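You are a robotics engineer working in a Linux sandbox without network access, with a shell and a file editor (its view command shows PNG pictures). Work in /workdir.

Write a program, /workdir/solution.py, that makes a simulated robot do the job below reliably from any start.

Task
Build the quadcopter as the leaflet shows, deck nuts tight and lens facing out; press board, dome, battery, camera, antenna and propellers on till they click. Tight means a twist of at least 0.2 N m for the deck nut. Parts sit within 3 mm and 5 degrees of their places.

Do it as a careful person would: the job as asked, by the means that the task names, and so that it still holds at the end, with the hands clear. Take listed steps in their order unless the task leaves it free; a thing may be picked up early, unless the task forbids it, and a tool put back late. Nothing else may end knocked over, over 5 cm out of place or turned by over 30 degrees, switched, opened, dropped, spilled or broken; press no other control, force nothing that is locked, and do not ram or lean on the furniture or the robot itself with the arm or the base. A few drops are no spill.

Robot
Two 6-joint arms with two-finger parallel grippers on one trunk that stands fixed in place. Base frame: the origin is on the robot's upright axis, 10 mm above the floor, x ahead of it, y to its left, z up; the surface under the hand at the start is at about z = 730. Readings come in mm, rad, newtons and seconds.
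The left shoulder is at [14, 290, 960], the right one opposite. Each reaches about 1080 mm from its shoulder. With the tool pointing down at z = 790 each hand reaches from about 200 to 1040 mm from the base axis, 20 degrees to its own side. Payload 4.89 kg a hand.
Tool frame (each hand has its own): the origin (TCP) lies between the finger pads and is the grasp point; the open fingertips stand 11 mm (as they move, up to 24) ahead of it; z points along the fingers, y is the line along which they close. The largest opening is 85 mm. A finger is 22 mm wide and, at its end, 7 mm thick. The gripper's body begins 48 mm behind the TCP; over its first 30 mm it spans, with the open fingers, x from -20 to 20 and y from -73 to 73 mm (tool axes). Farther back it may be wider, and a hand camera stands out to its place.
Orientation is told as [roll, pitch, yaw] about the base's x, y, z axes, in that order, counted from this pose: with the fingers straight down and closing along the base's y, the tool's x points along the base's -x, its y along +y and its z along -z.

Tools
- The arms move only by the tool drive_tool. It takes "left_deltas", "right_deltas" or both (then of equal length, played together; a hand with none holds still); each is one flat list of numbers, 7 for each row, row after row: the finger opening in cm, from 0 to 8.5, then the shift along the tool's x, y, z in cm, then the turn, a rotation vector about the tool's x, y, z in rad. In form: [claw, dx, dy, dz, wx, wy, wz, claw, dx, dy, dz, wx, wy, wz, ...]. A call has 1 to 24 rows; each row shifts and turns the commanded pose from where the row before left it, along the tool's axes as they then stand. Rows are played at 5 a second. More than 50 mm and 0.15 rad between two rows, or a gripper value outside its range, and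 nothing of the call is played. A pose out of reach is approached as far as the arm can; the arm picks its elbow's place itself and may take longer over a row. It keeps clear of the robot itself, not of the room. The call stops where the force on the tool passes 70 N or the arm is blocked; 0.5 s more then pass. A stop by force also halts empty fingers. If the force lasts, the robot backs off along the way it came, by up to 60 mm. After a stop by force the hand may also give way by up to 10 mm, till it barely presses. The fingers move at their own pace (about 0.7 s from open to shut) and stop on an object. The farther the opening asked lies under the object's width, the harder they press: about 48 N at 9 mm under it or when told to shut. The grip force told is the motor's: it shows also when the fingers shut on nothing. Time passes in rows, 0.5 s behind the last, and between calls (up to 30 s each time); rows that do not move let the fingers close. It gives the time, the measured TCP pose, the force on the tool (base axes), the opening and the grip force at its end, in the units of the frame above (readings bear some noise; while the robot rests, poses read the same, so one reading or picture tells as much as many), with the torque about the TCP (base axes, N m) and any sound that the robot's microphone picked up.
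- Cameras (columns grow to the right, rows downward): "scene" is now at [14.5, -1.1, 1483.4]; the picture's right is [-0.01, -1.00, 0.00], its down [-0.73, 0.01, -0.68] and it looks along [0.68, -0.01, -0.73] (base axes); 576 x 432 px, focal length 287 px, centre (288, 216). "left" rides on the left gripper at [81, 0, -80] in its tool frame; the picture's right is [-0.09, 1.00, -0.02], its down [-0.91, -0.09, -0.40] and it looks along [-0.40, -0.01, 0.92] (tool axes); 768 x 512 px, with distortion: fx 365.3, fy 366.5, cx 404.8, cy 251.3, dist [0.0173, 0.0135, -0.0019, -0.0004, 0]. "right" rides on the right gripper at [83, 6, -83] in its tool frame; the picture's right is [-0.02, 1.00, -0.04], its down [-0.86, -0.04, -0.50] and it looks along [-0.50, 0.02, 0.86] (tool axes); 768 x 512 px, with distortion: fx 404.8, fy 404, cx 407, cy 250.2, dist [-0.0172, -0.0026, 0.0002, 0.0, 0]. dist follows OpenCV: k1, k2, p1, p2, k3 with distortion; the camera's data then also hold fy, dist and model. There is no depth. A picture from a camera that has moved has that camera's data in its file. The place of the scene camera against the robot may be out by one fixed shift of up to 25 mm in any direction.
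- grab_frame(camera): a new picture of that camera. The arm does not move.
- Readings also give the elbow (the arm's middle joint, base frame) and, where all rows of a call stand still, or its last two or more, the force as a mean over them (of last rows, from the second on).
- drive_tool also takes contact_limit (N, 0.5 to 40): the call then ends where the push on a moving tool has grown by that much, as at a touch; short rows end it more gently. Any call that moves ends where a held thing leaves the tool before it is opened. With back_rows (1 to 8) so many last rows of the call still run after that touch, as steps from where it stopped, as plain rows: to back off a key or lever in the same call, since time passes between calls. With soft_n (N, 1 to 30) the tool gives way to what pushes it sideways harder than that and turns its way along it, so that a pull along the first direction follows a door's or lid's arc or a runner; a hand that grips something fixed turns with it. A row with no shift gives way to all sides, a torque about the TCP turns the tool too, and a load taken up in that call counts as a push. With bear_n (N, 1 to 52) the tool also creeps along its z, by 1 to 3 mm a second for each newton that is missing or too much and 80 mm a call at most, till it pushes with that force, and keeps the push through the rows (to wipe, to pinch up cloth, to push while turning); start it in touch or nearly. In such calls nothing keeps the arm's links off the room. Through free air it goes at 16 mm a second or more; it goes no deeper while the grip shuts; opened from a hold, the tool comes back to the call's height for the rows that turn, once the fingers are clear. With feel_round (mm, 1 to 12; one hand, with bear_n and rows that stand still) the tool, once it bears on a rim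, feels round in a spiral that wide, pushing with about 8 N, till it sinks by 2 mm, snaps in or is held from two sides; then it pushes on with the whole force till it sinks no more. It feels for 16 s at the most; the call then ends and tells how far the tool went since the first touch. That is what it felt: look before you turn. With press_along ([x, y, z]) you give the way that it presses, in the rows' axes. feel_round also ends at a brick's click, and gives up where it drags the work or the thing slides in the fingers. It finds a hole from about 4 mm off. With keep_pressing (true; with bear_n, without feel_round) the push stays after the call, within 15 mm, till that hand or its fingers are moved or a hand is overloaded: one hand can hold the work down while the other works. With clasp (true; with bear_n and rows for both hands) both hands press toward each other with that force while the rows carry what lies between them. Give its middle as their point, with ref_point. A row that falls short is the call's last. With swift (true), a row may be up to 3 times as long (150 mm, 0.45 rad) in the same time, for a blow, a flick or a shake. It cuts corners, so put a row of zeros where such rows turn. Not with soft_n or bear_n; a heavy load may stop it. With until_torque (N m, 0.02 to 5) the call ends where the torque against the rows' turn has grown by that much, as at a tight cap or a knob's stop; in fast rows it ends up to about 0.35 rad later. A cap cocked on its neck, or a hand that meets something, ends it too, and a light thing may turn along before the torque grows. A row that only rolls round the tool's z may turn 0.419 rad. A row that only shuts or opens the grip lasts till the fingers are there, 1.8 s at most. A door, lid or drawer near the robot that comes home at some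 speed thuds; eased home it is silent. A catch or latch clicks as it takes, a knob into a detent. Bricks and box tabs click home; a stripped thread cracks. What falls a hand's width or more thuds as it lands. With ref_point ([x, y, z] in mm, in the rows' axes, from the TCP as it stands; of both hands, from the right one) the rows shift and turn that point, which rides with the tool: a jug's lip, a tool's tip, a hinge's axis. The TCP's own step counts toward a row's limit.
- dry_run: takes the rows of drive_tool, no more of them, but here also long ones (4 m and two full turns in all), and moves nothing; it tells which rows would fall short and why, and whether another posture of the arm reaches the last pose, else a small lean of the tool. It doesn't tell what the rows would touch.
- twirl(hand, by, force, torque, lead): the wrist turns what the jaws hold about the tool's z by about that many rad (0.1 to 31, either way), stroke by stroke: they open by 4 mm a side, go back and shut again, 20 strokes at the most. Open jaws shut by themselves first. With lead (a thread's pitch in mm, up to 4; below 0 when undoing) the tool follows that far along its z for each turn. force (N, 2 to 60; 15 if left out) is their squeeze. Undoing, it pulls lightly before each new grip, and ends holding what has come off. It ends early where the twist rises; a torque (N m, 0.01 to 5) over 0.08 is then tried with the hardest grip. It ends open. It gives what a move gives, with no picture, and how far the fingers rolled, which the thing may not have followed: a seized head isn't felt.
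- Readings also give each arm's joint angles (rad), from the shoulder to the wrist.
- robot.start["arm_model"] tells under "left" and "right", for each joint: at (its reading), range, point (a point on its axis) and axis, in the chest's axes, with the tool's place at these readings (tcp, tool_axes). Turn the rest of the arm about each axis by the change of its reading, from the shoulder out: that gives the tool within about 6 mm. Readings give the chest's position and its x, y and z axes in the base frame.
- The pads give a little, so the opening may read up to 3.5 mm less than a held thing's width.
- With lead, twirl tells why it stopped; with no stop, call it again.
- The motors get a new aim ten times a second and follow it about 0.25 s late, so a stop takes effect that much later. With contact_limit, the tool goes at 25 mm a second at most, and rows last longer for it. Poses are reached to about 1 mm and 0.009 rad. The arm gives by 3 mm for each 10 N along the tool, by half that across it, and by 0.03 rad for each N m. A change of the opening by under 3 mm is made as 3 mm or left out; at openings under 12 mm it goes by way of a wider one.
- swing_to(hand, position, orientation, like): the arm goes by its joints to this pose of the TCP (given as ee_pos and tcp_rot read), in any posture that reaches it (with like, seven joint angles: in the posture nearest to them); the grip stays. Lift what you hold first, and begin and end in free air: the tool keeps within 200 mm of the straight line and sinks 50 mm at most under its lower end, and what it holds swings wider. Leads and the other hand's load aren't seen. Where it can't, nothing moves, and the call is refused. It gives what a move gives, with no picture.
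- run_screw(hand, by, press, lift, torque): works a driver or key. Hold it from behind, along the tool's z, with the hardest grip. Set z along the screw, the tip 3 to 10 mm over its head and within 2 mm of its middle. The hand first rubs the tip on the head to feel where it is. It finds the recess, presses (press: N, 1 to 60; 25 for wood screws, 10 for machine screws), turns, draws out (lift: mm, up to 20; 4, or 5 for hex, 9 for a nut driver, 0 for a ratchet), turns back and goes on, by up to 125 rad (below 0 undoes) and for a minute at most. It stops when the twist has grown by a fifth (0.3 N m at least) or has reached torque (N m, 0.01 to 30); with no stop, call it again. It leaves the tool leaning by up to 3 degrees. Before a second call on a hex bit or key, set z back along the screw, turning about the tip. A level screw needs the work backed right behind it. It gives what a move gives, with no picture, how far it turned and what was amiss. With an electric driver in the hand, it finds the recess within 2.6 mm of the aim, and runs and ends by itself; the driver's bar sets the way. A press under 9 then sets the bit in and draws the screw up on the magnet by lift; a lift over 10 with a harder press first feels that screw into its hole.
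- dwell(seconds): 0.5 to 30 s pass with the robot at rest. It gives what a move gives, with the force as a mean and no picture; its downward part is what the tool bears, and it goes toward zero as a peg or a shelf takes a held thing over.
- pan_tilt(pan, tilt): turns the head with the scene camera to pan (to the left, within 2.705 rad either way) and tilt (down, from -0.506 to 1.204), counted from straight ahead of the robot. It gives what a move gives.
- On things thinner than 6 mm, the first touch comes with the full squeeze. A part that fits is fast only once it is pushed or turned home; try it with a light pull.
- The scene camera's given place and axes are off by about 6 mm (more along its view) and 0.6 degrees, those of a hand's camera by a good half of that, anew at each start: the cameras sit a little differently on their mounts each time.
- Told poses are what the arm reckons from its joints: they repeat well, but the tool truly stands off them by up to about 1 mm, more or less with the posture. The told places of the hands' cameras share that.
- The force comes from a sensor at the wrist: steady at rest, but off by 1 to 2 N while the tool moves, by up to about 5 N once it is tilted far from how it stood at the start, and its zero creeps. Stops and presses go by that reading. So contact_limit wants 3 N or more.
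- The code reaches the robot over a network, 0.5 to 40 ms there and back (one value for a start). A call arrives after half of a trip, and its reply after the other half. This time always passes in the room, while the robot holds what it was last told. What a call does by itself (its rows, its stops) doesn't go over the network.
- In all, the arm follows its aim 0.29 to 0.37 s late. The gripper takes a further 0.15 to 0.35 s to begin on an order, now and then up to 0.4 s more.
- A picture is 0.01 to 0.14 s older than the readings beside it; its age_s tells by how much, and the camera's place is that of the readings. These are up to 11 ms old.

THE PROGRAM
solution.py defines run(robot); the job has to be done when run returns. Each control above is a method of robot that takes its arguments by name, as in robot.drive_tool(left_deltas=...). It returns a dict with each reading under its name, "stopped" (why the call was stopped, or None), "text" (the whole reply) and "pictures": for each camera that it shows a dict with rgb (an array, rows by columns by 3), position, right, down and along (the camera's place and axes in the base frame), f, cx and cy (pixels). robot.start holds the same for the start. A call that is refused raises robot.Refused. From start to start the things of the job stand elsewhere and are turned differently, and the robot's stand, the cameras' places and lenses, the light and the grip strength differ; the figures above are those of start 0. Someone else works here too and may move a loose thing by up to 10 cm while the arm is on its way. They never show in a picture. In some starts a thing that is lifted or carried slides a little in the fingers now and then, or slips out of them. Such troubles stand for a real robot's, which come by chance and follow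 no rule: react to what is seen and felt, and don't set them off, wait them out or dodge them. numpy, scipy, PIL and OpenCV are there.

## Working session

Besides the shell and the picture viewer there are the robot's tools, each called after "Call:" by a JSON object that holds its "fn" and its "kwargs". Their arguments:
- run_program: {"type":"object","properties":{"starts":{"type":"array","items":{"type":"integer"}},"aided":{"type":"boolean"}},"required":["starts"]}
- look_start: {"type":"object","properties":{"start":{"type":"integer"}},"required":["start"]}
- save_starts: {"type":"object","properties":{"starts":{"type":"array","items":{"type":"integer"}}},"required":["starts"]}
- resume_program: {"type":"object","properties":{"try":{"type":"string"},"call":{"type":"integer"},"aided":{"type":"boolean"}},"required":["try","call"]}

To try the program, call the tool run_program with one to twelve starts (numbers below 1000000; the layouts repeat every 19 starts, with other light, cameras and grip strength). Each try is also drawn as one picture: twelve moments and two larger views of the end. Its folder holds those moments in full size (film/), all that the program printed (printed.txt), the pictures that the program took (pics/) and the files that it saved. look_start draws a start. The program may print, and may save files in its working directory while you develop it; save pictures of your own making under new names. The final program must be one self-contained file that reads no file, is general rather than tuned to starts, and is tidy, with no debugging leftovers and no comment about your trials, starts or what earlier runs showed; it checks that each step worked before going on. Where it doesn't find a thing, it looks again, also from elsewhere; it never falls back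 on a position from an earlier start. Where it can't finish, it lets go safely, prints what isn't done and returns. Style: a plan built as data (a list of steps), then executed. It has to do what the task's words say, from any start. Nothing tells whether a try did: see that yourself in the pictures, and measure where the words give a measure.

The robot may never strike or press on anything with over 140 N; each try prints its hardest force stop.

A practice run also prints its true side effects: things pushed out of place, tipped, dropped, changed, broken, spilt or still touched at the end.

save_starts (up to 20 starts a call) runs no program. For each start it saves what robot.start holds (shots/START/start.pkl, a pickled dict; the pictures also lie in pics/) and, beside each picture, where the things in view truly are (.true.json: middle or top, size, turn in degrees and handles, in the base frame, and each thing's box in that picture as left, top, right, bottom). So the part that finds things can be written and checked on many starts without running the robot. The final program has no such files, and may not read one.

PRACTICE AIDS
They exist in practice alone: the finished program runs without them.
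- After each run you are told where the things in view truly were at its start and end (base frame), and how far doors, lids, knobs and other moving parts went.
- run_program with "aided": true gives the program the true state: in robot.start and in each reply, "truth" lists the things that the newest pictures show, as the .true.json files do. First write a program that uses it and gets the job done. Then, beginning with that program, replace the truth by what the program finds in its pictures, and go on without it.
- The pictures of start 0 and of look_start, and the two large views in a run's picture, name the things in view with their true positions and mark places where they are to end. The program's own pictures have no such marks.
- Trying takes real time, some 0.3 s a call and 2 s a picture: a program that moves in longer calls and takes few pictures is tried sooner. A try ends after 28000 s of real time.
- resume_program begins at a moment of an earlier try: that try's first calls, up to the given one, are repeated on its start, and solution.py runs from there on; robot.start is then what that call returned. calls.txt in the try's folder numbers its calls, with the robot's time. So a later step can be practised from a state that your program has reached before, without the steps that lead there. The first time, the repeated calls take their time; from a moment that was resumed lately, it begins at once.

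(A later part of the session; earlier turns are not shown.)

```bash
cd /workdir && ls src dev && wc -l src/* && sed -n '/^def leaning/,$p' src/b_parts.py && cat src/e_find.py
```

```text
dev:
C.pkl
C0.npy
base0.py
cal0.py
dbg.py
load.py
m2.py
measure.py
models_p.py
mont.py
o1.py
ortho0.py
p1.py
p2.py
p3.py
t1.py
t2.py
t3.py
tab.py
tab.txt
tools.py

src:
a_geom.py
b_parts.py
c_view.py
d_table.py
e_find.py
f_hand.py
  166 src/a_geom.py
  115 src/b_parts.py
  213 src/c_view.py
   62 src/d_table.py
  239 src/e_find.py
  186 src/f_hand.py
  981 total
def leaning(*degrees):
    """Orientations, each tipped about x and y by a pair of angles."""
    return tuple(turn(x=np.radians(x)) @ turn(y=np.radians(y)) for x, y in degrees)


@dataclass(frozen=True, eq=False)
class Kind:
    name: str
    solids: tuple
    count: int
    folds: int  # it looks alike so many times in a turn about its z; 0 if it is round
    tint: tuple  # hue, tolerance and least saturation of the patch by which it is spotted; empty if it is grey
    patch: tuple  # that patch's middle in the part's axes, and its area
    rests: tuple = leaning((0, 0))  # how it usually lies


RED, YELLOW, ORANGE, GREEN, BLUE, PURPLE = (355, 22, 0.22), (56, 14, 0.25), (24, 14, 0.35), (140, 45, 0.15), (222, 24, 0.25), (280, 35, 0.1)
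FRAME = Kind("frame", frame_solids(), 1, 1, (), (-11, 0, 7, 13500))
RED_ARM = Kind("red arm", arm_solids(), 2, 1, RED, (79.5, 0, 23, 550), leaning((0, -8.9), (0, 0)))
YELLOW_ARM = replace(RED_ARM, name="yellow arm", tint=YELLOW)
PLATE = Kind("deck plate", plate_solids(), 1, 2, GREEN, (0, 0, 5, 6000), leaning((0, 0), (0, 12), (0, -12), (14, 0), (-14, 0)))
NUT = Kind("deck nut", nut_solids(), 2, 0, (), (0, 0, 8, 800))
BOARD = Kind("board", board_solids(), 1, 4, PURPLE, (0, 0, 8, 800))
DOME = Kind("dome", dome_solids(), 1, 0, (), (0, 0, 12, 3000))
BATTERY = Kind("battery", battery_solids(), 1, 2, BLUE, (0, 0, 14, 1900))
CAMERA = Kind("camera", camera_solids(), 1, 1, ORANGE, (0, 0, 14, 650))
ANTENNA = Kind("antenna", antenna_solids(), 1, 6, (), (0, 0, 21, 700), leaning((0, 94), (0, 0)))
RED_PROPELLER = Kind("red propeller", propeller_solids(1), 2, 2, RED, (0, 0, 7, 1100))
YELLOW_PROPELLER = replace(RED_PROPELLER, name="yellow propeller", solids=propeller_solids(-1), tint=YELLOW)
ARMS = (RED_ARM, YELLOW_ARM)
KINDS = (FRAME, PLATE, RED_ARM, YELLOW_ARM, RED_PROPELLER, YELLOW_PROPELLER, BATTERY, CAMERA, BOARD, NUT, DOME, ANTENNA)


# ----------------------------------------------------------------------------
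# Finding the frame in uncalibrated pictures, and calibrating a camera on it
# ----------------------------------------------------------------------------

LEVEL = (8, 8, 0.3, 0.002, 0.002, 0.2)  # spreads for something that rests level at a known height


def long_axis(patch):
    axis = np.linalg.eigh(np.cov(GRID[patch].T))[1][:, 1]
    return float(np.arctan2(axis[1], axis[0]))


def levelled(pose, z=None):
    return shift(*pose[:2, 3], pose[2, 3] if z is None else z) @ turn(z=heading(pose))


@cache
def sized_frame(scale):
    return Shape(*frame_solids(), scale)


def size_up(view, pose, span, swing):
    """The frame's edge score, scale and pose as they appear in one picture."""
    def fit(scale, near, *search):
        place = align([view], sized_frame(scale), near, *search)
        return edge_score([view], sized_frame(scale), place), scale, place

    _, scale, pose = best(fit(scale, pose, span, 2.5, swing) for scale in np.arange(84, 110, 3) / 100)
    _, scale, pose = best(fit(round(scale + step / 100, 2), pose, 3, 0.75, 0.03) for step in range(-3, 4))
    pose = refine([view], [(sized_frame(scale), pose)], (3, 3, 3, 0.01, 0.01, 0.05))
    return edge_score([view], sized_frame(scale), pose), scale, pose


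def best(fits):
    return max(fits, key=lambda fit: fit[0], default=None)


def in_sight(views, shape, pose, share=0.9):
    """The views that show most of a body, the nearest first."""
    points = apply(pose, shape.points[::1 + len(shape.points) // 60])
    return sorted((view for view in views if view.sees(points).mean() >= share), key=lambda view: norm(view.eye - points.mean(0)))


def spot_frame(views, z):
    """The frame's rough pose, or None: it is a long grey thing with bare mat around it."""
    sheets = [Sheet(view, z) for view in views]
    seen = np.maximum(sum(sheet.seen for sheet in sheets), 1).astype(np.float32)
    bare = [morph(sheet.bare, cv2.MORPH_OPEN, 14) for sheet in sheets]
    grey = sum(sheet.seen & ~free & (sheet.saturation < 0.25) for sheet, free in zip(sheets, bare)) / seen
    bare = sum(bare) / seen
    offsets = GRID[:131, :131] - GRID[65, 65]
    angles, likeness = np.arange(18) * np.pi / 18, []
    for angle in angles:
        along, across = np.moveaxis(np.abs(offsets @ turn(z=angle)[:2, :2]), 2, 0)
        outside = np.maximum(along - 90, across - 33)
        zones = (grey, outside < 0), (bare, (outside > 10) & (outside < 30))
        likeness.append(sum(cv2.filter2D(layer, -1, zone / zone.sum()) for layer, zone in zones))
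    likeness = np.array(likeness)
    for _ in range(5):
        k, row, column = np.unravel_index(likeness.argmax(), likeness.shape)
        likeness[:, norm(GRID - GRID[row, column]) < 30] = 0
        middle = shift(*GRID[row, column], z) @ turn(z=angles[k])
        found = best(size_up(view, middle @ turn(z=angle) @ shift(11), 28, 0.2)
                     for view in in_sight(views, sized_frame(1.0), middle, 0.75)[:3] for angle in (0, np.pi))
        dbg("frame fit", found and found[0])  #DBG
        if found and found[0] > 0.3:
            return levelled(found[2])
    return None


def calibrate(views, pose):
    """From one camera's pictures of the frame: the correction of the camera's told pose, the frame's pose,
    the kit's scale and the worst picture's edge score."""
    _, scales, placed = zip(*(size_up(view, pose, 25, 0.06) for view in views))
    shapes = [sized_frame(scale) for scale in scales]
    spread = np.array([4, 4, 4, 0.01, 0.01, 0.01, 20, 20, 20, 0.0005, 0.0005, 0.2, 0.1])
    guess = np.zeros(13)
    for reach, slack in ((2, 20), (4, 1.5), (3, 1), (2, 0.6), (2, 0.6), (1.5, 0.5)):
        matches = [Match.find(view, shape, place, reach) for view, shape, place in zip(views, shapes, placed)]
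        if not all(matches):
            return np.eye(4), pose, 1.0, 0.0

        def misses(trial):
            moved, correction = pose @ nudge(trial[6:12]), nudge(trial)
            return np.concatenate([match.misses(apply(moved, match.points * (1 + trial[12]) / scale), match.view.told @ correction)
                                   for match, scale in zip(matches, scales)])

        guess = gauss_newton(misses, 0.3 * np.concatenate([match.weights for match in matches]), guess, spread, slack)
        scale, place = 1 + guess[12], pose @ nudge(guess[6:12])
        scales, shapes, placed = zip(*[(scale, Shape(*frame_solids(), scale), place)] * len(views))
        for view in views:
            view.pose = view.told @ nudge(guess)
    return nudge(guess), place, scale, min(edge_score([view], shapes[0], place) for view in views)


# ----------------------------------------------------------------------------
# What lies where
# ----------------------------------------------------------------------------

CLUTTER_HEIGHT, BOX_HEIGHT, WALL_HEIGHT = 42.0, 90.0, 280.0
SURE, FAIR = 0.43, 0.3  # edge scores


def spread_of(kind, pose):
    """How far a part's pose may be off its guess; arms and the plate may lean on other things."""
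    leans = kind in ARMS or (kind is PLATE and tilt(pose) > 0.03)
    return (3, 3, 2, 0.05, 0.05, 0.1) if leans else (3, 3, 0.2, 0.002, 0.002, 0.1)


@dataclass(eq=False)
class Part:
    kind: Kind
    shape: Shape
    pose: np.ndarray
    score: float = 1.0

    @property
    def middle(self):
        return apply(self.pose, self.shape.middle)

    def body(self, swell=0.5):
        return self.shape, self.pose, swell


class Table:
    """The mat, the things on it that are not of the kit, and the kit's parts."""

    def __init__(self, z, scale):
        self.z, self.scale = z, scale
        self.shapes = {kind: Shape(*kind.solids, scale) for kind in KINDS}
        self.parts = []
        self.mat = np.zeros(GRID.shape[:2], bool)
        self.wall = np.zeros_like(self.mat)
        self.clutter = np.zeros(self.mat.shape, np.float32)

    def rested(self, kind, pose):
        """The pose, raised or lowered till the part touches the table."""
        return shift(z=self.z - apply(pose, self.shapes[kind].corners)[:, 2].min()) @ pose

    def covered(self, sheet, margin, parts=None):
        """The cells that parts, by default all known ones, hide in a picture."""
        layer, eye = np.zeros(self.mat.shape, np.uint8), sheet.view.eye
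        for part in self.parts if parts is None else parts:
            for solid in part.shape.solids:
                corners = apply(part.pose, solid)
                behind = eye + (corners - eye) * (eye[2] - self.z) / np.maximum(eye[2] - corners[:, 2:], 10)
                paint(layer, np.vstack([corners, behind]) if margin else behind)
        return morph(layer, cv2.MORPH_DILATE, margin)

    def outline(self, sheets):
        """Find the mat's extent, and the wall of leaflet stands behind it."""
        seen = sum(sheet.seen for sheet in sheets)
        bare = morph(sum(sheet.bare for sheet in sheets) > 0.5 * seen, cv2.MORPH_CLOSE, 4)
        free = morph(bare | (sum(self.covered(sheet, 14) & sheet.seen for sheet in sheets) > 0.4 * seen), cv2.MORPH_OPEN, 20)
        behind = ~np.maximum.accumulate(free[::-1], axis=0)[::-1] & (GRID[..., 0] > 760)
        self.mat = paint(np.zeros(self.mat.shape, np.uint8), GRID[morph(bare, cv2.MORPH_OPEN, 20)]) > 0
        self.wall = morph(behind & (self.mat[GRID[:, 0, 0] > 760].any(0) | (seen == 0)), cv2.MORPH_CLOSE, 50)

    def chart(self, sheets):
        """Mark what is neither bare mat nor a known part."""
        bare = sum(sheet.bare for sheet in sheets)
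        unknown = [sheet.marked & ~self.covered(sheet, 8) for sheet in sheets]
        purple = sum(sheet.tinted(*PURPLE) & marked for sheet, marked in zip(sheets, unknown))
        things = morph(morph((sum(unknown) > bare) & self.mat, cv2.MORPH_OPEN, 3), cv2.MORPH_CLOSE, 6)
        heights = np.where(morph(purple > bare, cv2.MORPH_OPEN, 6), BOX_HEIGHT, CLUTTER_HEIGHT) * things
        self.clutter = np.where(bare + sum(unknown) > 0, heights, self.clutter).astype(np.float32)

    def seeds(self, kind, sheet):
        """Places in a picture where an unknown thing has about the colour and size of this kind."""
        area = kind.patch[3]
        if kind.tint:
            mask = morph(morph(sheet.tinted(*kind.tint), cv2.MORPH_CLOSE, 6) & ~self.covered(sheet, 2), cv2.MORPH_OPEN, 2)
        else:
            mask = sheet.seen & self.mat & ~morph(sheet.bare, cv2.MORPH_OPEN, 10) & ~self.covered(sheet, 4)
            mask = morph(mask & ~morph(sheet.saturation > 0.2, cv2.MORPH_DILATE, 2), cv2.MORPH_OPEN, 0.2 * area ** 0.5)
        places = [sheet.place(patch, kind.patch[2]) for patch in patches(mask, 0.3 * area, 2.6 * area)]
        near = morph(self.mat, cv2.MORPH_DILATE, 6).astype(np.float32)
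        return [place for place in places if sample(near, cells(place)[None])[0] > 0.5]

    def guesses(self, kind, place, rests):
        """Poses in which the kind's patch lies at a place, each with the range of turns that it stands for."""
        for rest in rests:
            folds = kind.folds if abs(rest[2, 2]) > 0.9 else 1
            count = max(1, 12 // folds) if folds else 1
            for k in range(count):
                pose = shift(*place) @ turn(z=k * np.pi / 6) @ rest @ shift(*-self.scale * np.array(kind.patch[:3]))
                yield self.rested(kind, pose), np.pi / 12 * (folds > 0)

    def likeness(self, part, sheets, others=()):
        """The part's edge score, lessened where its outline lacks its colour or lies over bare mat."""
        outlines = [self.covered(sheet, 0, [part]) & sheet.seen for sheet in sheets]
        size = max(1, sum(outline.sum() for outline in outlines))
        bare = sum((morph(sheet.bare, cv2.MORPH_OPEN, 14) & outline).sum() for sheet, outline in zip(sheets, outlines))
        tints = [sheet.tinted(*part.kind.tint) if part.kind.tint else sheet.saturation < 0.2 for sheet in sheets]
        tinted = sum((tint & outline).sum() for tint, outline in zip(tints, outlines))
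        wanted = 0.06 if part.kind in ARMS else 0.4
        edges = edge_score([sheet.view for sheet in sheets], part.shape, part.pose, others)
        return float(edges * min(1.0, tinted / size / wanted) - max(0.0, bare / size - 0.15))

    def identify(self, kind, place, sheets, rests):
        """The part of this kind that fits the pictures best near a place."""
        shape, others = self.shapes[kind], [part.body() for part in self.parts if norm(part.middle[:2] - place) < 160]
        around = np.vstack([ring(share * shape.radius, self.z + 10, place, 8) for share in (0.3, 0.9, 1.5)])
        sheets = sorted(sheets, key=lambda sheet: norm(sheet.view.eye - around[0]) * (4 - 3 * sheet.view.sees(around).mean()))[:3]
        views = [sheet.view for sheet in sheets]
        poses = [align(views[:2], shape, pose, 12, 2, swing) for pose, swing in self.guesses(kind, place, rests)]
        fits = []
        for pose in sorted(poses, key=lambda pose: -edge_score(views, shape, pose))[:3]:
            part = Part(kind, shape, refine(views, [(shape, align(views, shape, pose, 2, 0.7, 0.04))], spread_of(kind, pose), others=others))
            fits.append(replace(part, score=self.likeness(part, sheets, others)))
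        return max(fits, key=lambda part: part.score)

    def missing(self, kind):
        return kind.count - sum(part.kind is kind for part in self.parts)

    def admit(self, part):
        if self.missing(part.kind) and all(norm(part.middle - other.middle) > 14 for other in self.parts):
            self.parts.append(part)

    def spot(self, kinds, sheets, fallen=False):
        """Add the missing parts of these kinds that the pictures show: sure fits at once, then the fair ones."""
        fair = []
        for kind in filter(self.missing, kinds):
            seeds = [place for sheet in sheets for place in self.seeds(kind, sheet)]
            for _ in range(12):
                if not seeds or not self.missing(kind):
                    break
                near = max((norm(seeds - place) < 9 for place in seeds), key=np.sum)
                part = self.identify(kind, np.array(seeds)[near].mean(0), sheets, kind.falls if fallen else kind.rests)
                CANDS.append(part)  #DBG
                seeds = list(np.array(seeds)[~near])
                if part.score > (0.37 if kind is FRAME else SURE):
                    self.admit(part)
                elif part.score > FAIR:
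                    fair.append(part)
        for part in sorted(fair, key=lambda part: -part.score):
            self.admit(part)
```

```bash
cd /workdir && ls -la . src dev runs && cat src/a_geom.py src/b_parts.py
```

```text
.:
total 68
drwxr-xr-x  9 agent agent  4096 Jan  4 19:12 .
drwxr-xr-x 22 root  root   4096 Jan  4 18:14 ..
-rw-r--r--  1 agent agent    25 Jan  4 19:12 .gitignore
drwxr-xr-x  2 agent agent  4096 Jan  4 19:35 dev
drwxr-xr-x  2 agent agent  4096 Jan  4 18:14 pics
drwxr-xr-x 17 agent agent  4096 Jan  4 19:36 runs
drwxr-xr-x 22 agent agent  4096 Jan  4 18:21 shots
-rw-r--r--  1 agent agent 27698 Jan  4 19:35 solution.py
drwxr-xr-x  2 agent agent  4096 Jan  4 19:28 src
drwxr-xr-x  3 agent agent  4096 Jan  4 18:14 start0
drwxr-xr-x  2 agent agent  4096 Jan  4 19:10 v

dev:
total 120
drwxr-xr-x 2 agent agent  4096 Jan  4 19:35 .
drwxr-xr-x 9 agent agent  4096 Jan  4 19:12 ..
-rw-r--r-- 1 agent agent  4410 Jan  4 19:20 C.pkl
-rw-r--r-- 1 agent agent   176 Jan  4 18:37 C0.npy
-rw-r--r-- 1 agent agent  1629 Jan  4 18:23 base0.py
-rw-r--r-- 1 agent agent  2171 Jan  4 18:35 cal0.py
-rw-r--r-- 1 agent agent  1009 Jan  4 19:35 dbg.py
-rw-r--r-- 1 agent agent  1070 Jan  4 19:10 load.py
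-rw-r--r-- 1 agent agent  1082 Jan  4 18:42 m2.py
-rw-r--r-- 1 agent agent  2992 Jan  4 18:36 measure.py
-rw-r--r-- 1 agent agent  3113 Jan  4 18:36 models_p.py
-rw-r--r-- 1 agent agent   422 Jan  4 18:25 mont.py
-rw-r--r-- 1 agent agent   542 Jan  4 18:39 o1.py
-rw-r--r-- 1 agent agent  1294 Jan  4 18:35 ortho0.py
-rw-r--r-- 1 agent agent   809 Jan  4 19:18 p1.py
-rw-r--r-- 1 agent agent  1470 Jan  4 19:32 p2.py
-rw-r--r-- 1 agent agent   769 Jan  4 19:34 p3.py
-rw-r--r-- 1 agent agent  5188 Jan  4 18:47 t1.py
-rw-r--r-- 1 agent agent  1851 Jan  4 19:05 t2.py
-rw-r--r-- 1 agent agent   675 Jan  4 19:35 t3.py
-rw-r--r-- 1 agent agent   544 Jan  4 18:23 tab.py
-rw-r--r-- 1 agent agent 22448 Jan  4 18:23 tab.txt
-rw-r--r-- 1 agent agent   834 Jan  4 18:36 tools.py

runs:
total 68
drwxr-xr-x 17 agent agent 4096 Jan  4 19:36 .
drwxr-xr-x  9 agent agent 4096 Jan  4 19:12 ..
drwxr-xr-x  3 agent agent 4096 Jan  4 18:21 002_start1
drwxr-xr-x  4 agent agent 4096 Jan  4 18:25 003_start0
drwxr-xr-x  4 agent agent 4096 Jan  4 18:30 004_start0
drwxr-xr-x  4 agent agent 4096 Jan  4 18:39 005_start0
drwxr-xr-x  4 agent agent 4096 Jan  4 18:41 006_start0
drwxr-xr-x  4 agent agent 4096 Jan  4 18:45 007_start0
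drwxr-xr-x  4 agent agent 4096 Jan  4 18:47 008_start0
drwxr-xr-x  4 agent agent 4096 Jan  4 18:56 009_start0
drwxr-xr-x  4 agent agent 4096 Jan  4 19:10 010_start21
drwxr-xr-x  4 agent agent 4096 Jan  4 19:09 010_start23
drwxr-xr-x  4 agent agent 4096 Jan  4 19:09 010_start25
drwxr-xr-x  4 agent agent 4096 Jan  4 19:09 010_start32
drwxr-xr-x  4 agent agent 4096 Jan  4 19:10 010_start33
drwxr-xr-x  4 agent agent 4096 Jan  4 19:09 010_start34
drwxr-xr-x  4 agent agent 4096 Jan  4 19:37 011_start0

src:
total 68
drwxr-xr-x 2 agent agent  4096 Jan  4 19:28 .
drwxr-xr-x 9 agent agent  4096 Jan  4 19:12 ..
-rw-r--r-- 1 agent agent  6768 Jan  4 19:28 a_geom.py
-rw-r--r-- 1 agent agent  5776 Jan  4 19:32 b_parts.py
-rw-r--r-- 1 agent agent 10764 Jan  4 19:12 c_view.py
-rw-r--r-- 1 agent agent  2766 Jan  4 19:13 d_table.py
-rw-r--r-- 1 agent agent 12560 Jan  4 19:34 e_find.py
-rw-r--r-- 1 agent agent  8469 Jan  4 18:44 f_hand.py
import itertools
from dataclasses import dataclass, field, replace
from functools import cache

import cv2
import numpy as np
from scipy.spatial import ConvexHull
from scipy.spatial.transform import Rotation

# ----------------------------------------------------------------------------
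# Poses: 4 x 4 matrices, in mm and rad
# ----------------------------------------------------------------------------


def shift(x=0.0, y=0.0, z=0.0):
    pose = np.eye(4)
    pose[:3, 3] = x, y, z
    return pose


def turn(x=0.0, y=0.0, z=0.0):
    pose = np.eye(4)
    pose[:3, :3] = cv2.Rodrigues(np.array([x, y, z], float))[0]
    return pose


def nudge(six):
    """The pose for a shift and a rotation vector."""
    return shift(*six[:3]) @ turn(*six[3:6])


def inverse(pose):
    back = np.eye(4)
    back[:3, :3] = pose[:3, :3].T
    back[:3, 3] = -back[:3, :3] @ pose[:3, 3]
    return back


def apply(pose, points):
    return np.asarray(points, float) @ pose[:3, :3].T + pose[:3, 3]


def rotvec(pose):
    return Rotation.from_matrix(pose[:3, :3]).as_rotvec()


def apart(a, b):
    """Distance and angle between two poses."""
    step = inverse(a) @ b
    return norm(step[:3, 3]), norm(rotvec(step))


def heading(pose):
    return float(np.arctan2(pose[1, 0], pose[0, 0]))


def tilt(pose):
    return float(np.arccos(np.clip(pose[2, 2], -1, 1)))


def wrap(angle):
    return (angle + np.pi) % (2 * np.pi) - np.pi


def norm(vector):
    return np.linalg.norm(vector, axis=-1)


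def unit(vector):
    return vector / np.maximum(norm(vector), 1e-9)[..., None]


# ----------------------------------------------------------------------------
# Shapes: unions of convex solids, with points sampled along their edges
# ----------------------------------------------------------------------------


def ring(radius, z=0.0, at=(0.0, 0.0), sides=24):
    angle = np.arange(sides) * 2 * np.pi / sides
    return np.c_[at[0] + radius * np.cos(angle), at[1] + radius * np.sin(angle), np.full(sides, z)]


def oblong(half_x, half_y, z=0.0, at=(0.0, 0.0)):
    return np.array([[at[0] + i * half_x, at[1] + j * half_y, z] for i, j in ((1, 1), (-1, 1), (-1, -1), (1, -1))])


def lathe(profile, at=(0.0, 0.0), sides=24):
    return np.vstack([ring(radius, z, at, sides) for radius, z in profile])


def slab(outline, bottom, top):
    return np.array([[x, y, z] for z in (bottom, top) for x, y in outline])


def block(half_x, half_y, bottom, top, at=(0.0, 0.0), bevel=0.0):
    if not bevel:
        return np.vstack([oblong(half_x, half_y, z, at) for z in (bottom, top)])
    faces = [oblong(half_x - bevel, half_y - bevel, z, at) for z in (bottom, top)]
    for z in (bottom + bevel, top - bevel):
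        faces += [oblong(half_x, half_y - bevel, z, at), oblong(half_x - bevel, half_y, z, at)]
    return np.vstack(faces)


def mirrored(outline):
    return list(outline) + [(x, -y) for x, y in outline]


class Shape:
    """Convex solids (each given by its corners), marks (closed outlines, anticlockwise, on a face or inside
    a clear solid) and dim solids, whose edges do not show in pictures."""

    def __init__(self, solids, marks=(), dim=(), scale=1.0, pitch=1.5):
        self.solids = [scale * np.asarray(corners, float) for corners in [*solids, *dim]]
        self.corners = np.vstack(self.solids + [scale * np.asarray(mark, float) for mark in marks])
        edges, planes, first = [], [], 0
        for index, corners in enumerate(self.solids):
            hull = ConvexHull(corners)
            planes.append(np.unique(hull.equations.round(4), axis=0))
            for face, neighbours in enumerate(hull.neighbors):
                for opposite, other in enumerate(neighbours):
                    left, right = hull.equations[face, :3], hull.equations[other, :3]
                    if face < other and left @ right < 0.9995:
                        a, b = np.delete(hull.simplices[face], opposite) + first
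                        edges.append((a, b, left, right, left @ right < 0.8, index))
            first += len(corners)
        for index, mark in enumerate(marks, len(self.solids)):
            normal = unit(np.cross(mark[1] - mark[0], mark[2] - mark[1]))
            edges += [(first + k, first + (k + 1) % len(mark), normal, normal, True, index) for k in range(len(mark))]
            first += len(mark)
        a, b, left, right, sharp, owner = (np.array(column) for column in zip(*edges))
        count = np.maximum(1, np.round(norm(self.corners[a] - self.corners[b]) / pitch)).astype(int)
        edge = np.repeat(np.arange(len(count)), count)
        self.ends = a[edge], b[edge], np.concatenate([(np.arange(n) + 0.5) / n for n in count])[:, None]
        span = self.corners[b[edge]] - self.corners[a[edge]]
        self.points = self.corners[a[edge]] + self.ends[2] * span
        self.tangents = unit(span)
        self.weights = np.sqrt(norm(span) / count[edge] / pitch)
        self.left, self.right, self.sharp, self.owner = left[edge], right[edge], sharp[edge], owner[edge]
        self.shown = (self.owner < len(solids)) | (self.owner >= len(self.solids))
        self.planes = np.vstack(planes)
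        self.firsts = np.cumsum([0] + [len(p) for p in planes[:-1]])
        self.inner = (self.owner >= len(self.solids)) & (self.distance(self.points) < -0.3)
        self.middle = (self.corners.min(0) + self.corners.max(0)) / 2
        self.radius = float(norm(self.corners - self.middle).max())

    def hides(self, points, eye, swell):
        """Which points lie behind the shape, grown by swell, as seen from the eye (all in its own axes)."""
        normals = self.planes[:, :3].T.astype(np.float32)
        height = points.astype(np.float32) @ normals + (self.planes[:, 3] - swell).astype(np.float32)
        rate = (eye - points).astype(np.float32) @ normals
        crossing = -height / np.where(np.abs(rate) < 1e-6, 1e-6, rate)
        enters = np.maximum.reduceat(np.where(rate < 0, crossing, 0), self.firsts, axis=1)
        leaves = np.minimum.reduceat(np.where(rate < 0, 1, crossing), self.firsts, axis=1)
        return (np.maximum(enters, 0) < leaves).any(axis=1)

    def distance(self, points):
        """How far the points lie outside the shape, at least."""
        height = points @ self.planes[:, :3].T + self.planes[:, 3]
        return np.maximum.reduceat(height, self.firsts, axis=1).min(axis=1)

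    def seen_edges(self, eye):
        """Indices of the sampled points on creases and outlines that the eye sees."""
        sight = eye - self.points
        left, right = (sight * self.left).sum(1) > 0, (sight * self.right).sum(1) > 0
        index = np.flatnonzero(self.shown & ((left != right) | (self.sharp & left)))
        return index[self.inner[index] | ~self.hides(self.points[index], eye, -0.12)]


# ----------------------------------------------------------------------------
# The kit at its nominal size; each part's axes stand upright as it sits when fitted
# ----------------------------------------------------------------------------

SIGNS = (1, -1)
CORNERS = tuple(itertools.product(SIGNS, SIGNS))
FRAME_TOP, ARM_TOP, DECK_TOP, BOSS_TOP, MOTOR_TOP = 14.0, 22.0, 27.0, 31.0, 38.2
HOLES_RADIUS, MOTOR_RADIUS = 30.5, 110.0
STUD_X, CAMERA_X, BATTERY_X, ANTENNA_X = 39.0, 68.0, -69.0, -95.0


def post(radius, bottom, top, at):
    return lathe([(radius, bottom), (radius, top - 0.9), (radius - 0.7, top)], at, 12)


def frame_solids():
    side = [(82, 16), (50, 35), (-85, 35), (-104, 9)]
    outline = side + [(x, -y) for x, y in side[::-1]]
    top = FRAME_TOP
    solids = [post(2.4, top, top + 7.5, np.array(corner) * radius / np.sqrt(2)) for radius in (23, 38) for corner in CORNERS]
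    solids += [post(2.3, top, top + 18.5, (sign * STUD_X, 0)) for sign in SIGNS] + [post(3, top, top + 8, (ANTENNA_X, 0))]
    for x, half_x, half_y in ((CAMERA_X, 11.9, 11.9), (BATTERY_X, 13.9, 29.9)):
        for sign in SIGNS:
            solids.append(block(0.95, half_y + 0.95, top, top + 4.8, (x + sign * half_x, 0)))
            solids.append(block(half_x + 0.95, 0.95, top, top + 4.8, (x, sign * half_y)))
    marks = [oblong(3.7, 2.2, top + 0.1, (x, sign * 5)) for x in (CAMERA_X, BATTERY_X) for sign in SIGNS]
    return solids, marks + [slab(outline, top, top)[:8]], [slab(outline, 0, top)]


def arm_solids():
    motor = (MOTOR_RADIUS - HOLES_RADIUS, 0)
    solids = [slab(mirrored([(-14.5, 8.05), (motor[0], 8.05)]), 0, 8), lathe([(14, 0), (14, 8)], motor, 32),
              lathe([(11.95, 9.4), (11.95, 23.2), (11, 24.2)], motor, 32), post(2, 24.2, 32, motor)]
    marks = [ring(2.7, 8, (sign * 7.5, 0), 12) for sign in SIGNS] + [oblong(22, 2.65, 8.3, (47.5, 0))]
    return solids, marks, [lathe([(5.5, -14), (7.2, 0)], motor, 12), lathe([(10.7, 8), (10.7, 9.4)], motor, 12)]


def plate_solids():
    outline = [(i * (39 + 12 * np.cos(t)), j * (16 + 12 * np.sin(t))) for i, j in CORNERS for t in np.linspace(0, np.pi / 2, 5)]
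    solids = [slab(outline, 0, 5), lathe([(21.7, 5), (21.7, 8), (20.7, 9)], sides=40)]
    solids += [post(1.5, 9, 15, 10 * np.array(corner)) for corner in CORNERS]
    return solids, [ring(2.75, 5, (sign * STUD_X, 0), 12) for sign in SIGNS], []


def nut_solids():
    return [lathe([(10.05, 5), (10.05, 14)], sides=40)], [ring(2.7, 14, sides=16)], [lathe([(5.8, 0), (5.8, 5)], sides=12)]


def board_solids():
    feet = [lathe([(4, 0), (4, 7)], 10 * np.array(corner), 16) for corner in CORNERS]
    return feet, [oblong(14, 14, 8.6)], [block(14, 14, 7, 8.6), block(4.2, 4.2, 8.6, 10.8)]


def dome_solids():
    shell = lathe([(24.9, 0), (24.9, 16), (21.7, 25.3), (17.3, 29.1), (12, 31.7), (1, 34)], sides=40)
    return [shell], [ring(20.25, 23.75, sides=40), ring(0.85, 34, sides=24)], []


def battery_solids():
    return [block(28.05, 12.05, 0, 21, bevel=2)], [oblong(22, 8.9, 21)], []


def camera_solids():
    lens = apply(shift(z=13) @ turn(y=np.pi / 2), lathe([(6, 10), (6, 19)], sides=20))
    return [block(10, 10, 0, 22, bevel=1.5), lens], [], []


def antenna_solids():
    return [lathe([(7.55, 0), (7.55, 8.6)], sides=6), lathe([(7.3, 8.6), (6.3, 14.5), (5.5, 17)]),
            lathe([(6.3, 10), (6.3, 29.9), (4, 34)])], [], []


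def propeller_solids(hand):
    blade = []
    for x, half in ((7.6, 3.9), (18.3, 7.1), (28.5, 7.6), (38.7, 5.8), (44.9, 3)):
        pitch = hand * (0.625 - 0.0098 * x)
        blade += [(x, sign * half * np.cos(pitch), 5 + sign * half * np.sin(pitch)) for sign in SIGNS]
        blade += [(x, 0, 5 + sign * 0.8) for sign in SIGNS]
    hub = lathe([(7.95, 0), (7.95, 10.1), (6.65, 13.3), (3.6, 15.4), (0.3, 16)])
    return [hub] + [apply(turn(z=angle), blade) for angle in (0, np.pi)], [], []


def leaning(*degrees):
    """Orientations, each tipped about x and y by a pair of angles."""
    return tuple(turn(x=np.radians(x)) @ turn(y=np.radians(y)) for x, y in degrees)


@dataclass(frozen=True, eq=False)
class Kind:
    name: str
    solids: tuple
    count: int
    folds: int  # it looks alike so many times in a turn about its z; 0 if it is round
    tint: tuple  # hue, tolerance and least saturation of the patch by which it is spotted; empty if it is grey
    patch: tuple  # that patch's middle in the part's axes, and its area
    rests: tuple = leaning((0, 0))  # how it usually lies


RED, YELLOW, ORANGE, GREEN, BLUE, PURPLE = (355, 22, 0.22), (56, 14, 0.25), (24, 14, 0.35), (140, 45, 0.15), (222, 24, 0.25), (280, 35, 0.1)
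FRAME = Kind("frame", frame_solids(), 1, 1, (), (-11, 0, 7, 13500))
RED_ARM = Kind("red arm", arm_solids(), 2, 1, RED, (79.5, 0, 23, 550), leaning((0, -8.9), (0, 0)))
YELLOW_ARM = replace(RED_ARM, name="yellow arm", tint=YELLOW)
PLATE = Kind("deck plate", plate_solids(), 1, 2, GREEN, (0, 0, 5, 6000), leaning((0, 0), (0, 12), (0, -12), (14, 0), (-14, 0)))
NUT = Kind("deck nut", nut_solids(), 2, 0, (), (0, 0, 8, 800))
BOARD = Kind("board", board_solids(), 1, 4, PURPLE, (0, 0, 8, 800))
DOME = Kind("dome", dome_solids(), 1, 0, (), (0, 0, 12, 3000))
BATTERY = Kind("battery", battery_solids(), 1, 2, BLUE, (0, 0, 14, 1900))
CAMERA = Kind("camera", camera_solids(), 1, 1, ORANGE, (0, 0, 14, 650))
ANTENNA = Kind("antenna", antenna_solids(), 1, 6, (), (0, 0, 21, 700), leaning((0, 94), (0, 0)))
RED_PROPELLER = Kind("red propeller", propeller_solids(1), 2, 2, RED, (0, 0, 7, 1100))
YELLOW_PROPELLER = replace(RED_PROPELLER, name="yellow propeller", solids=propeller_solids(-1), tint=YELLOW)
ARMS = (RED_ARM, YELLOW_ARM)
KINDS = (FRAME, PLATE, RED_ARM, YELLOW_ARM, RED_PROPELLER, YELLOW_PROPELLER, BATTERY, CAMERA, BOARD, NUT, DOME, ANTENNA)
```

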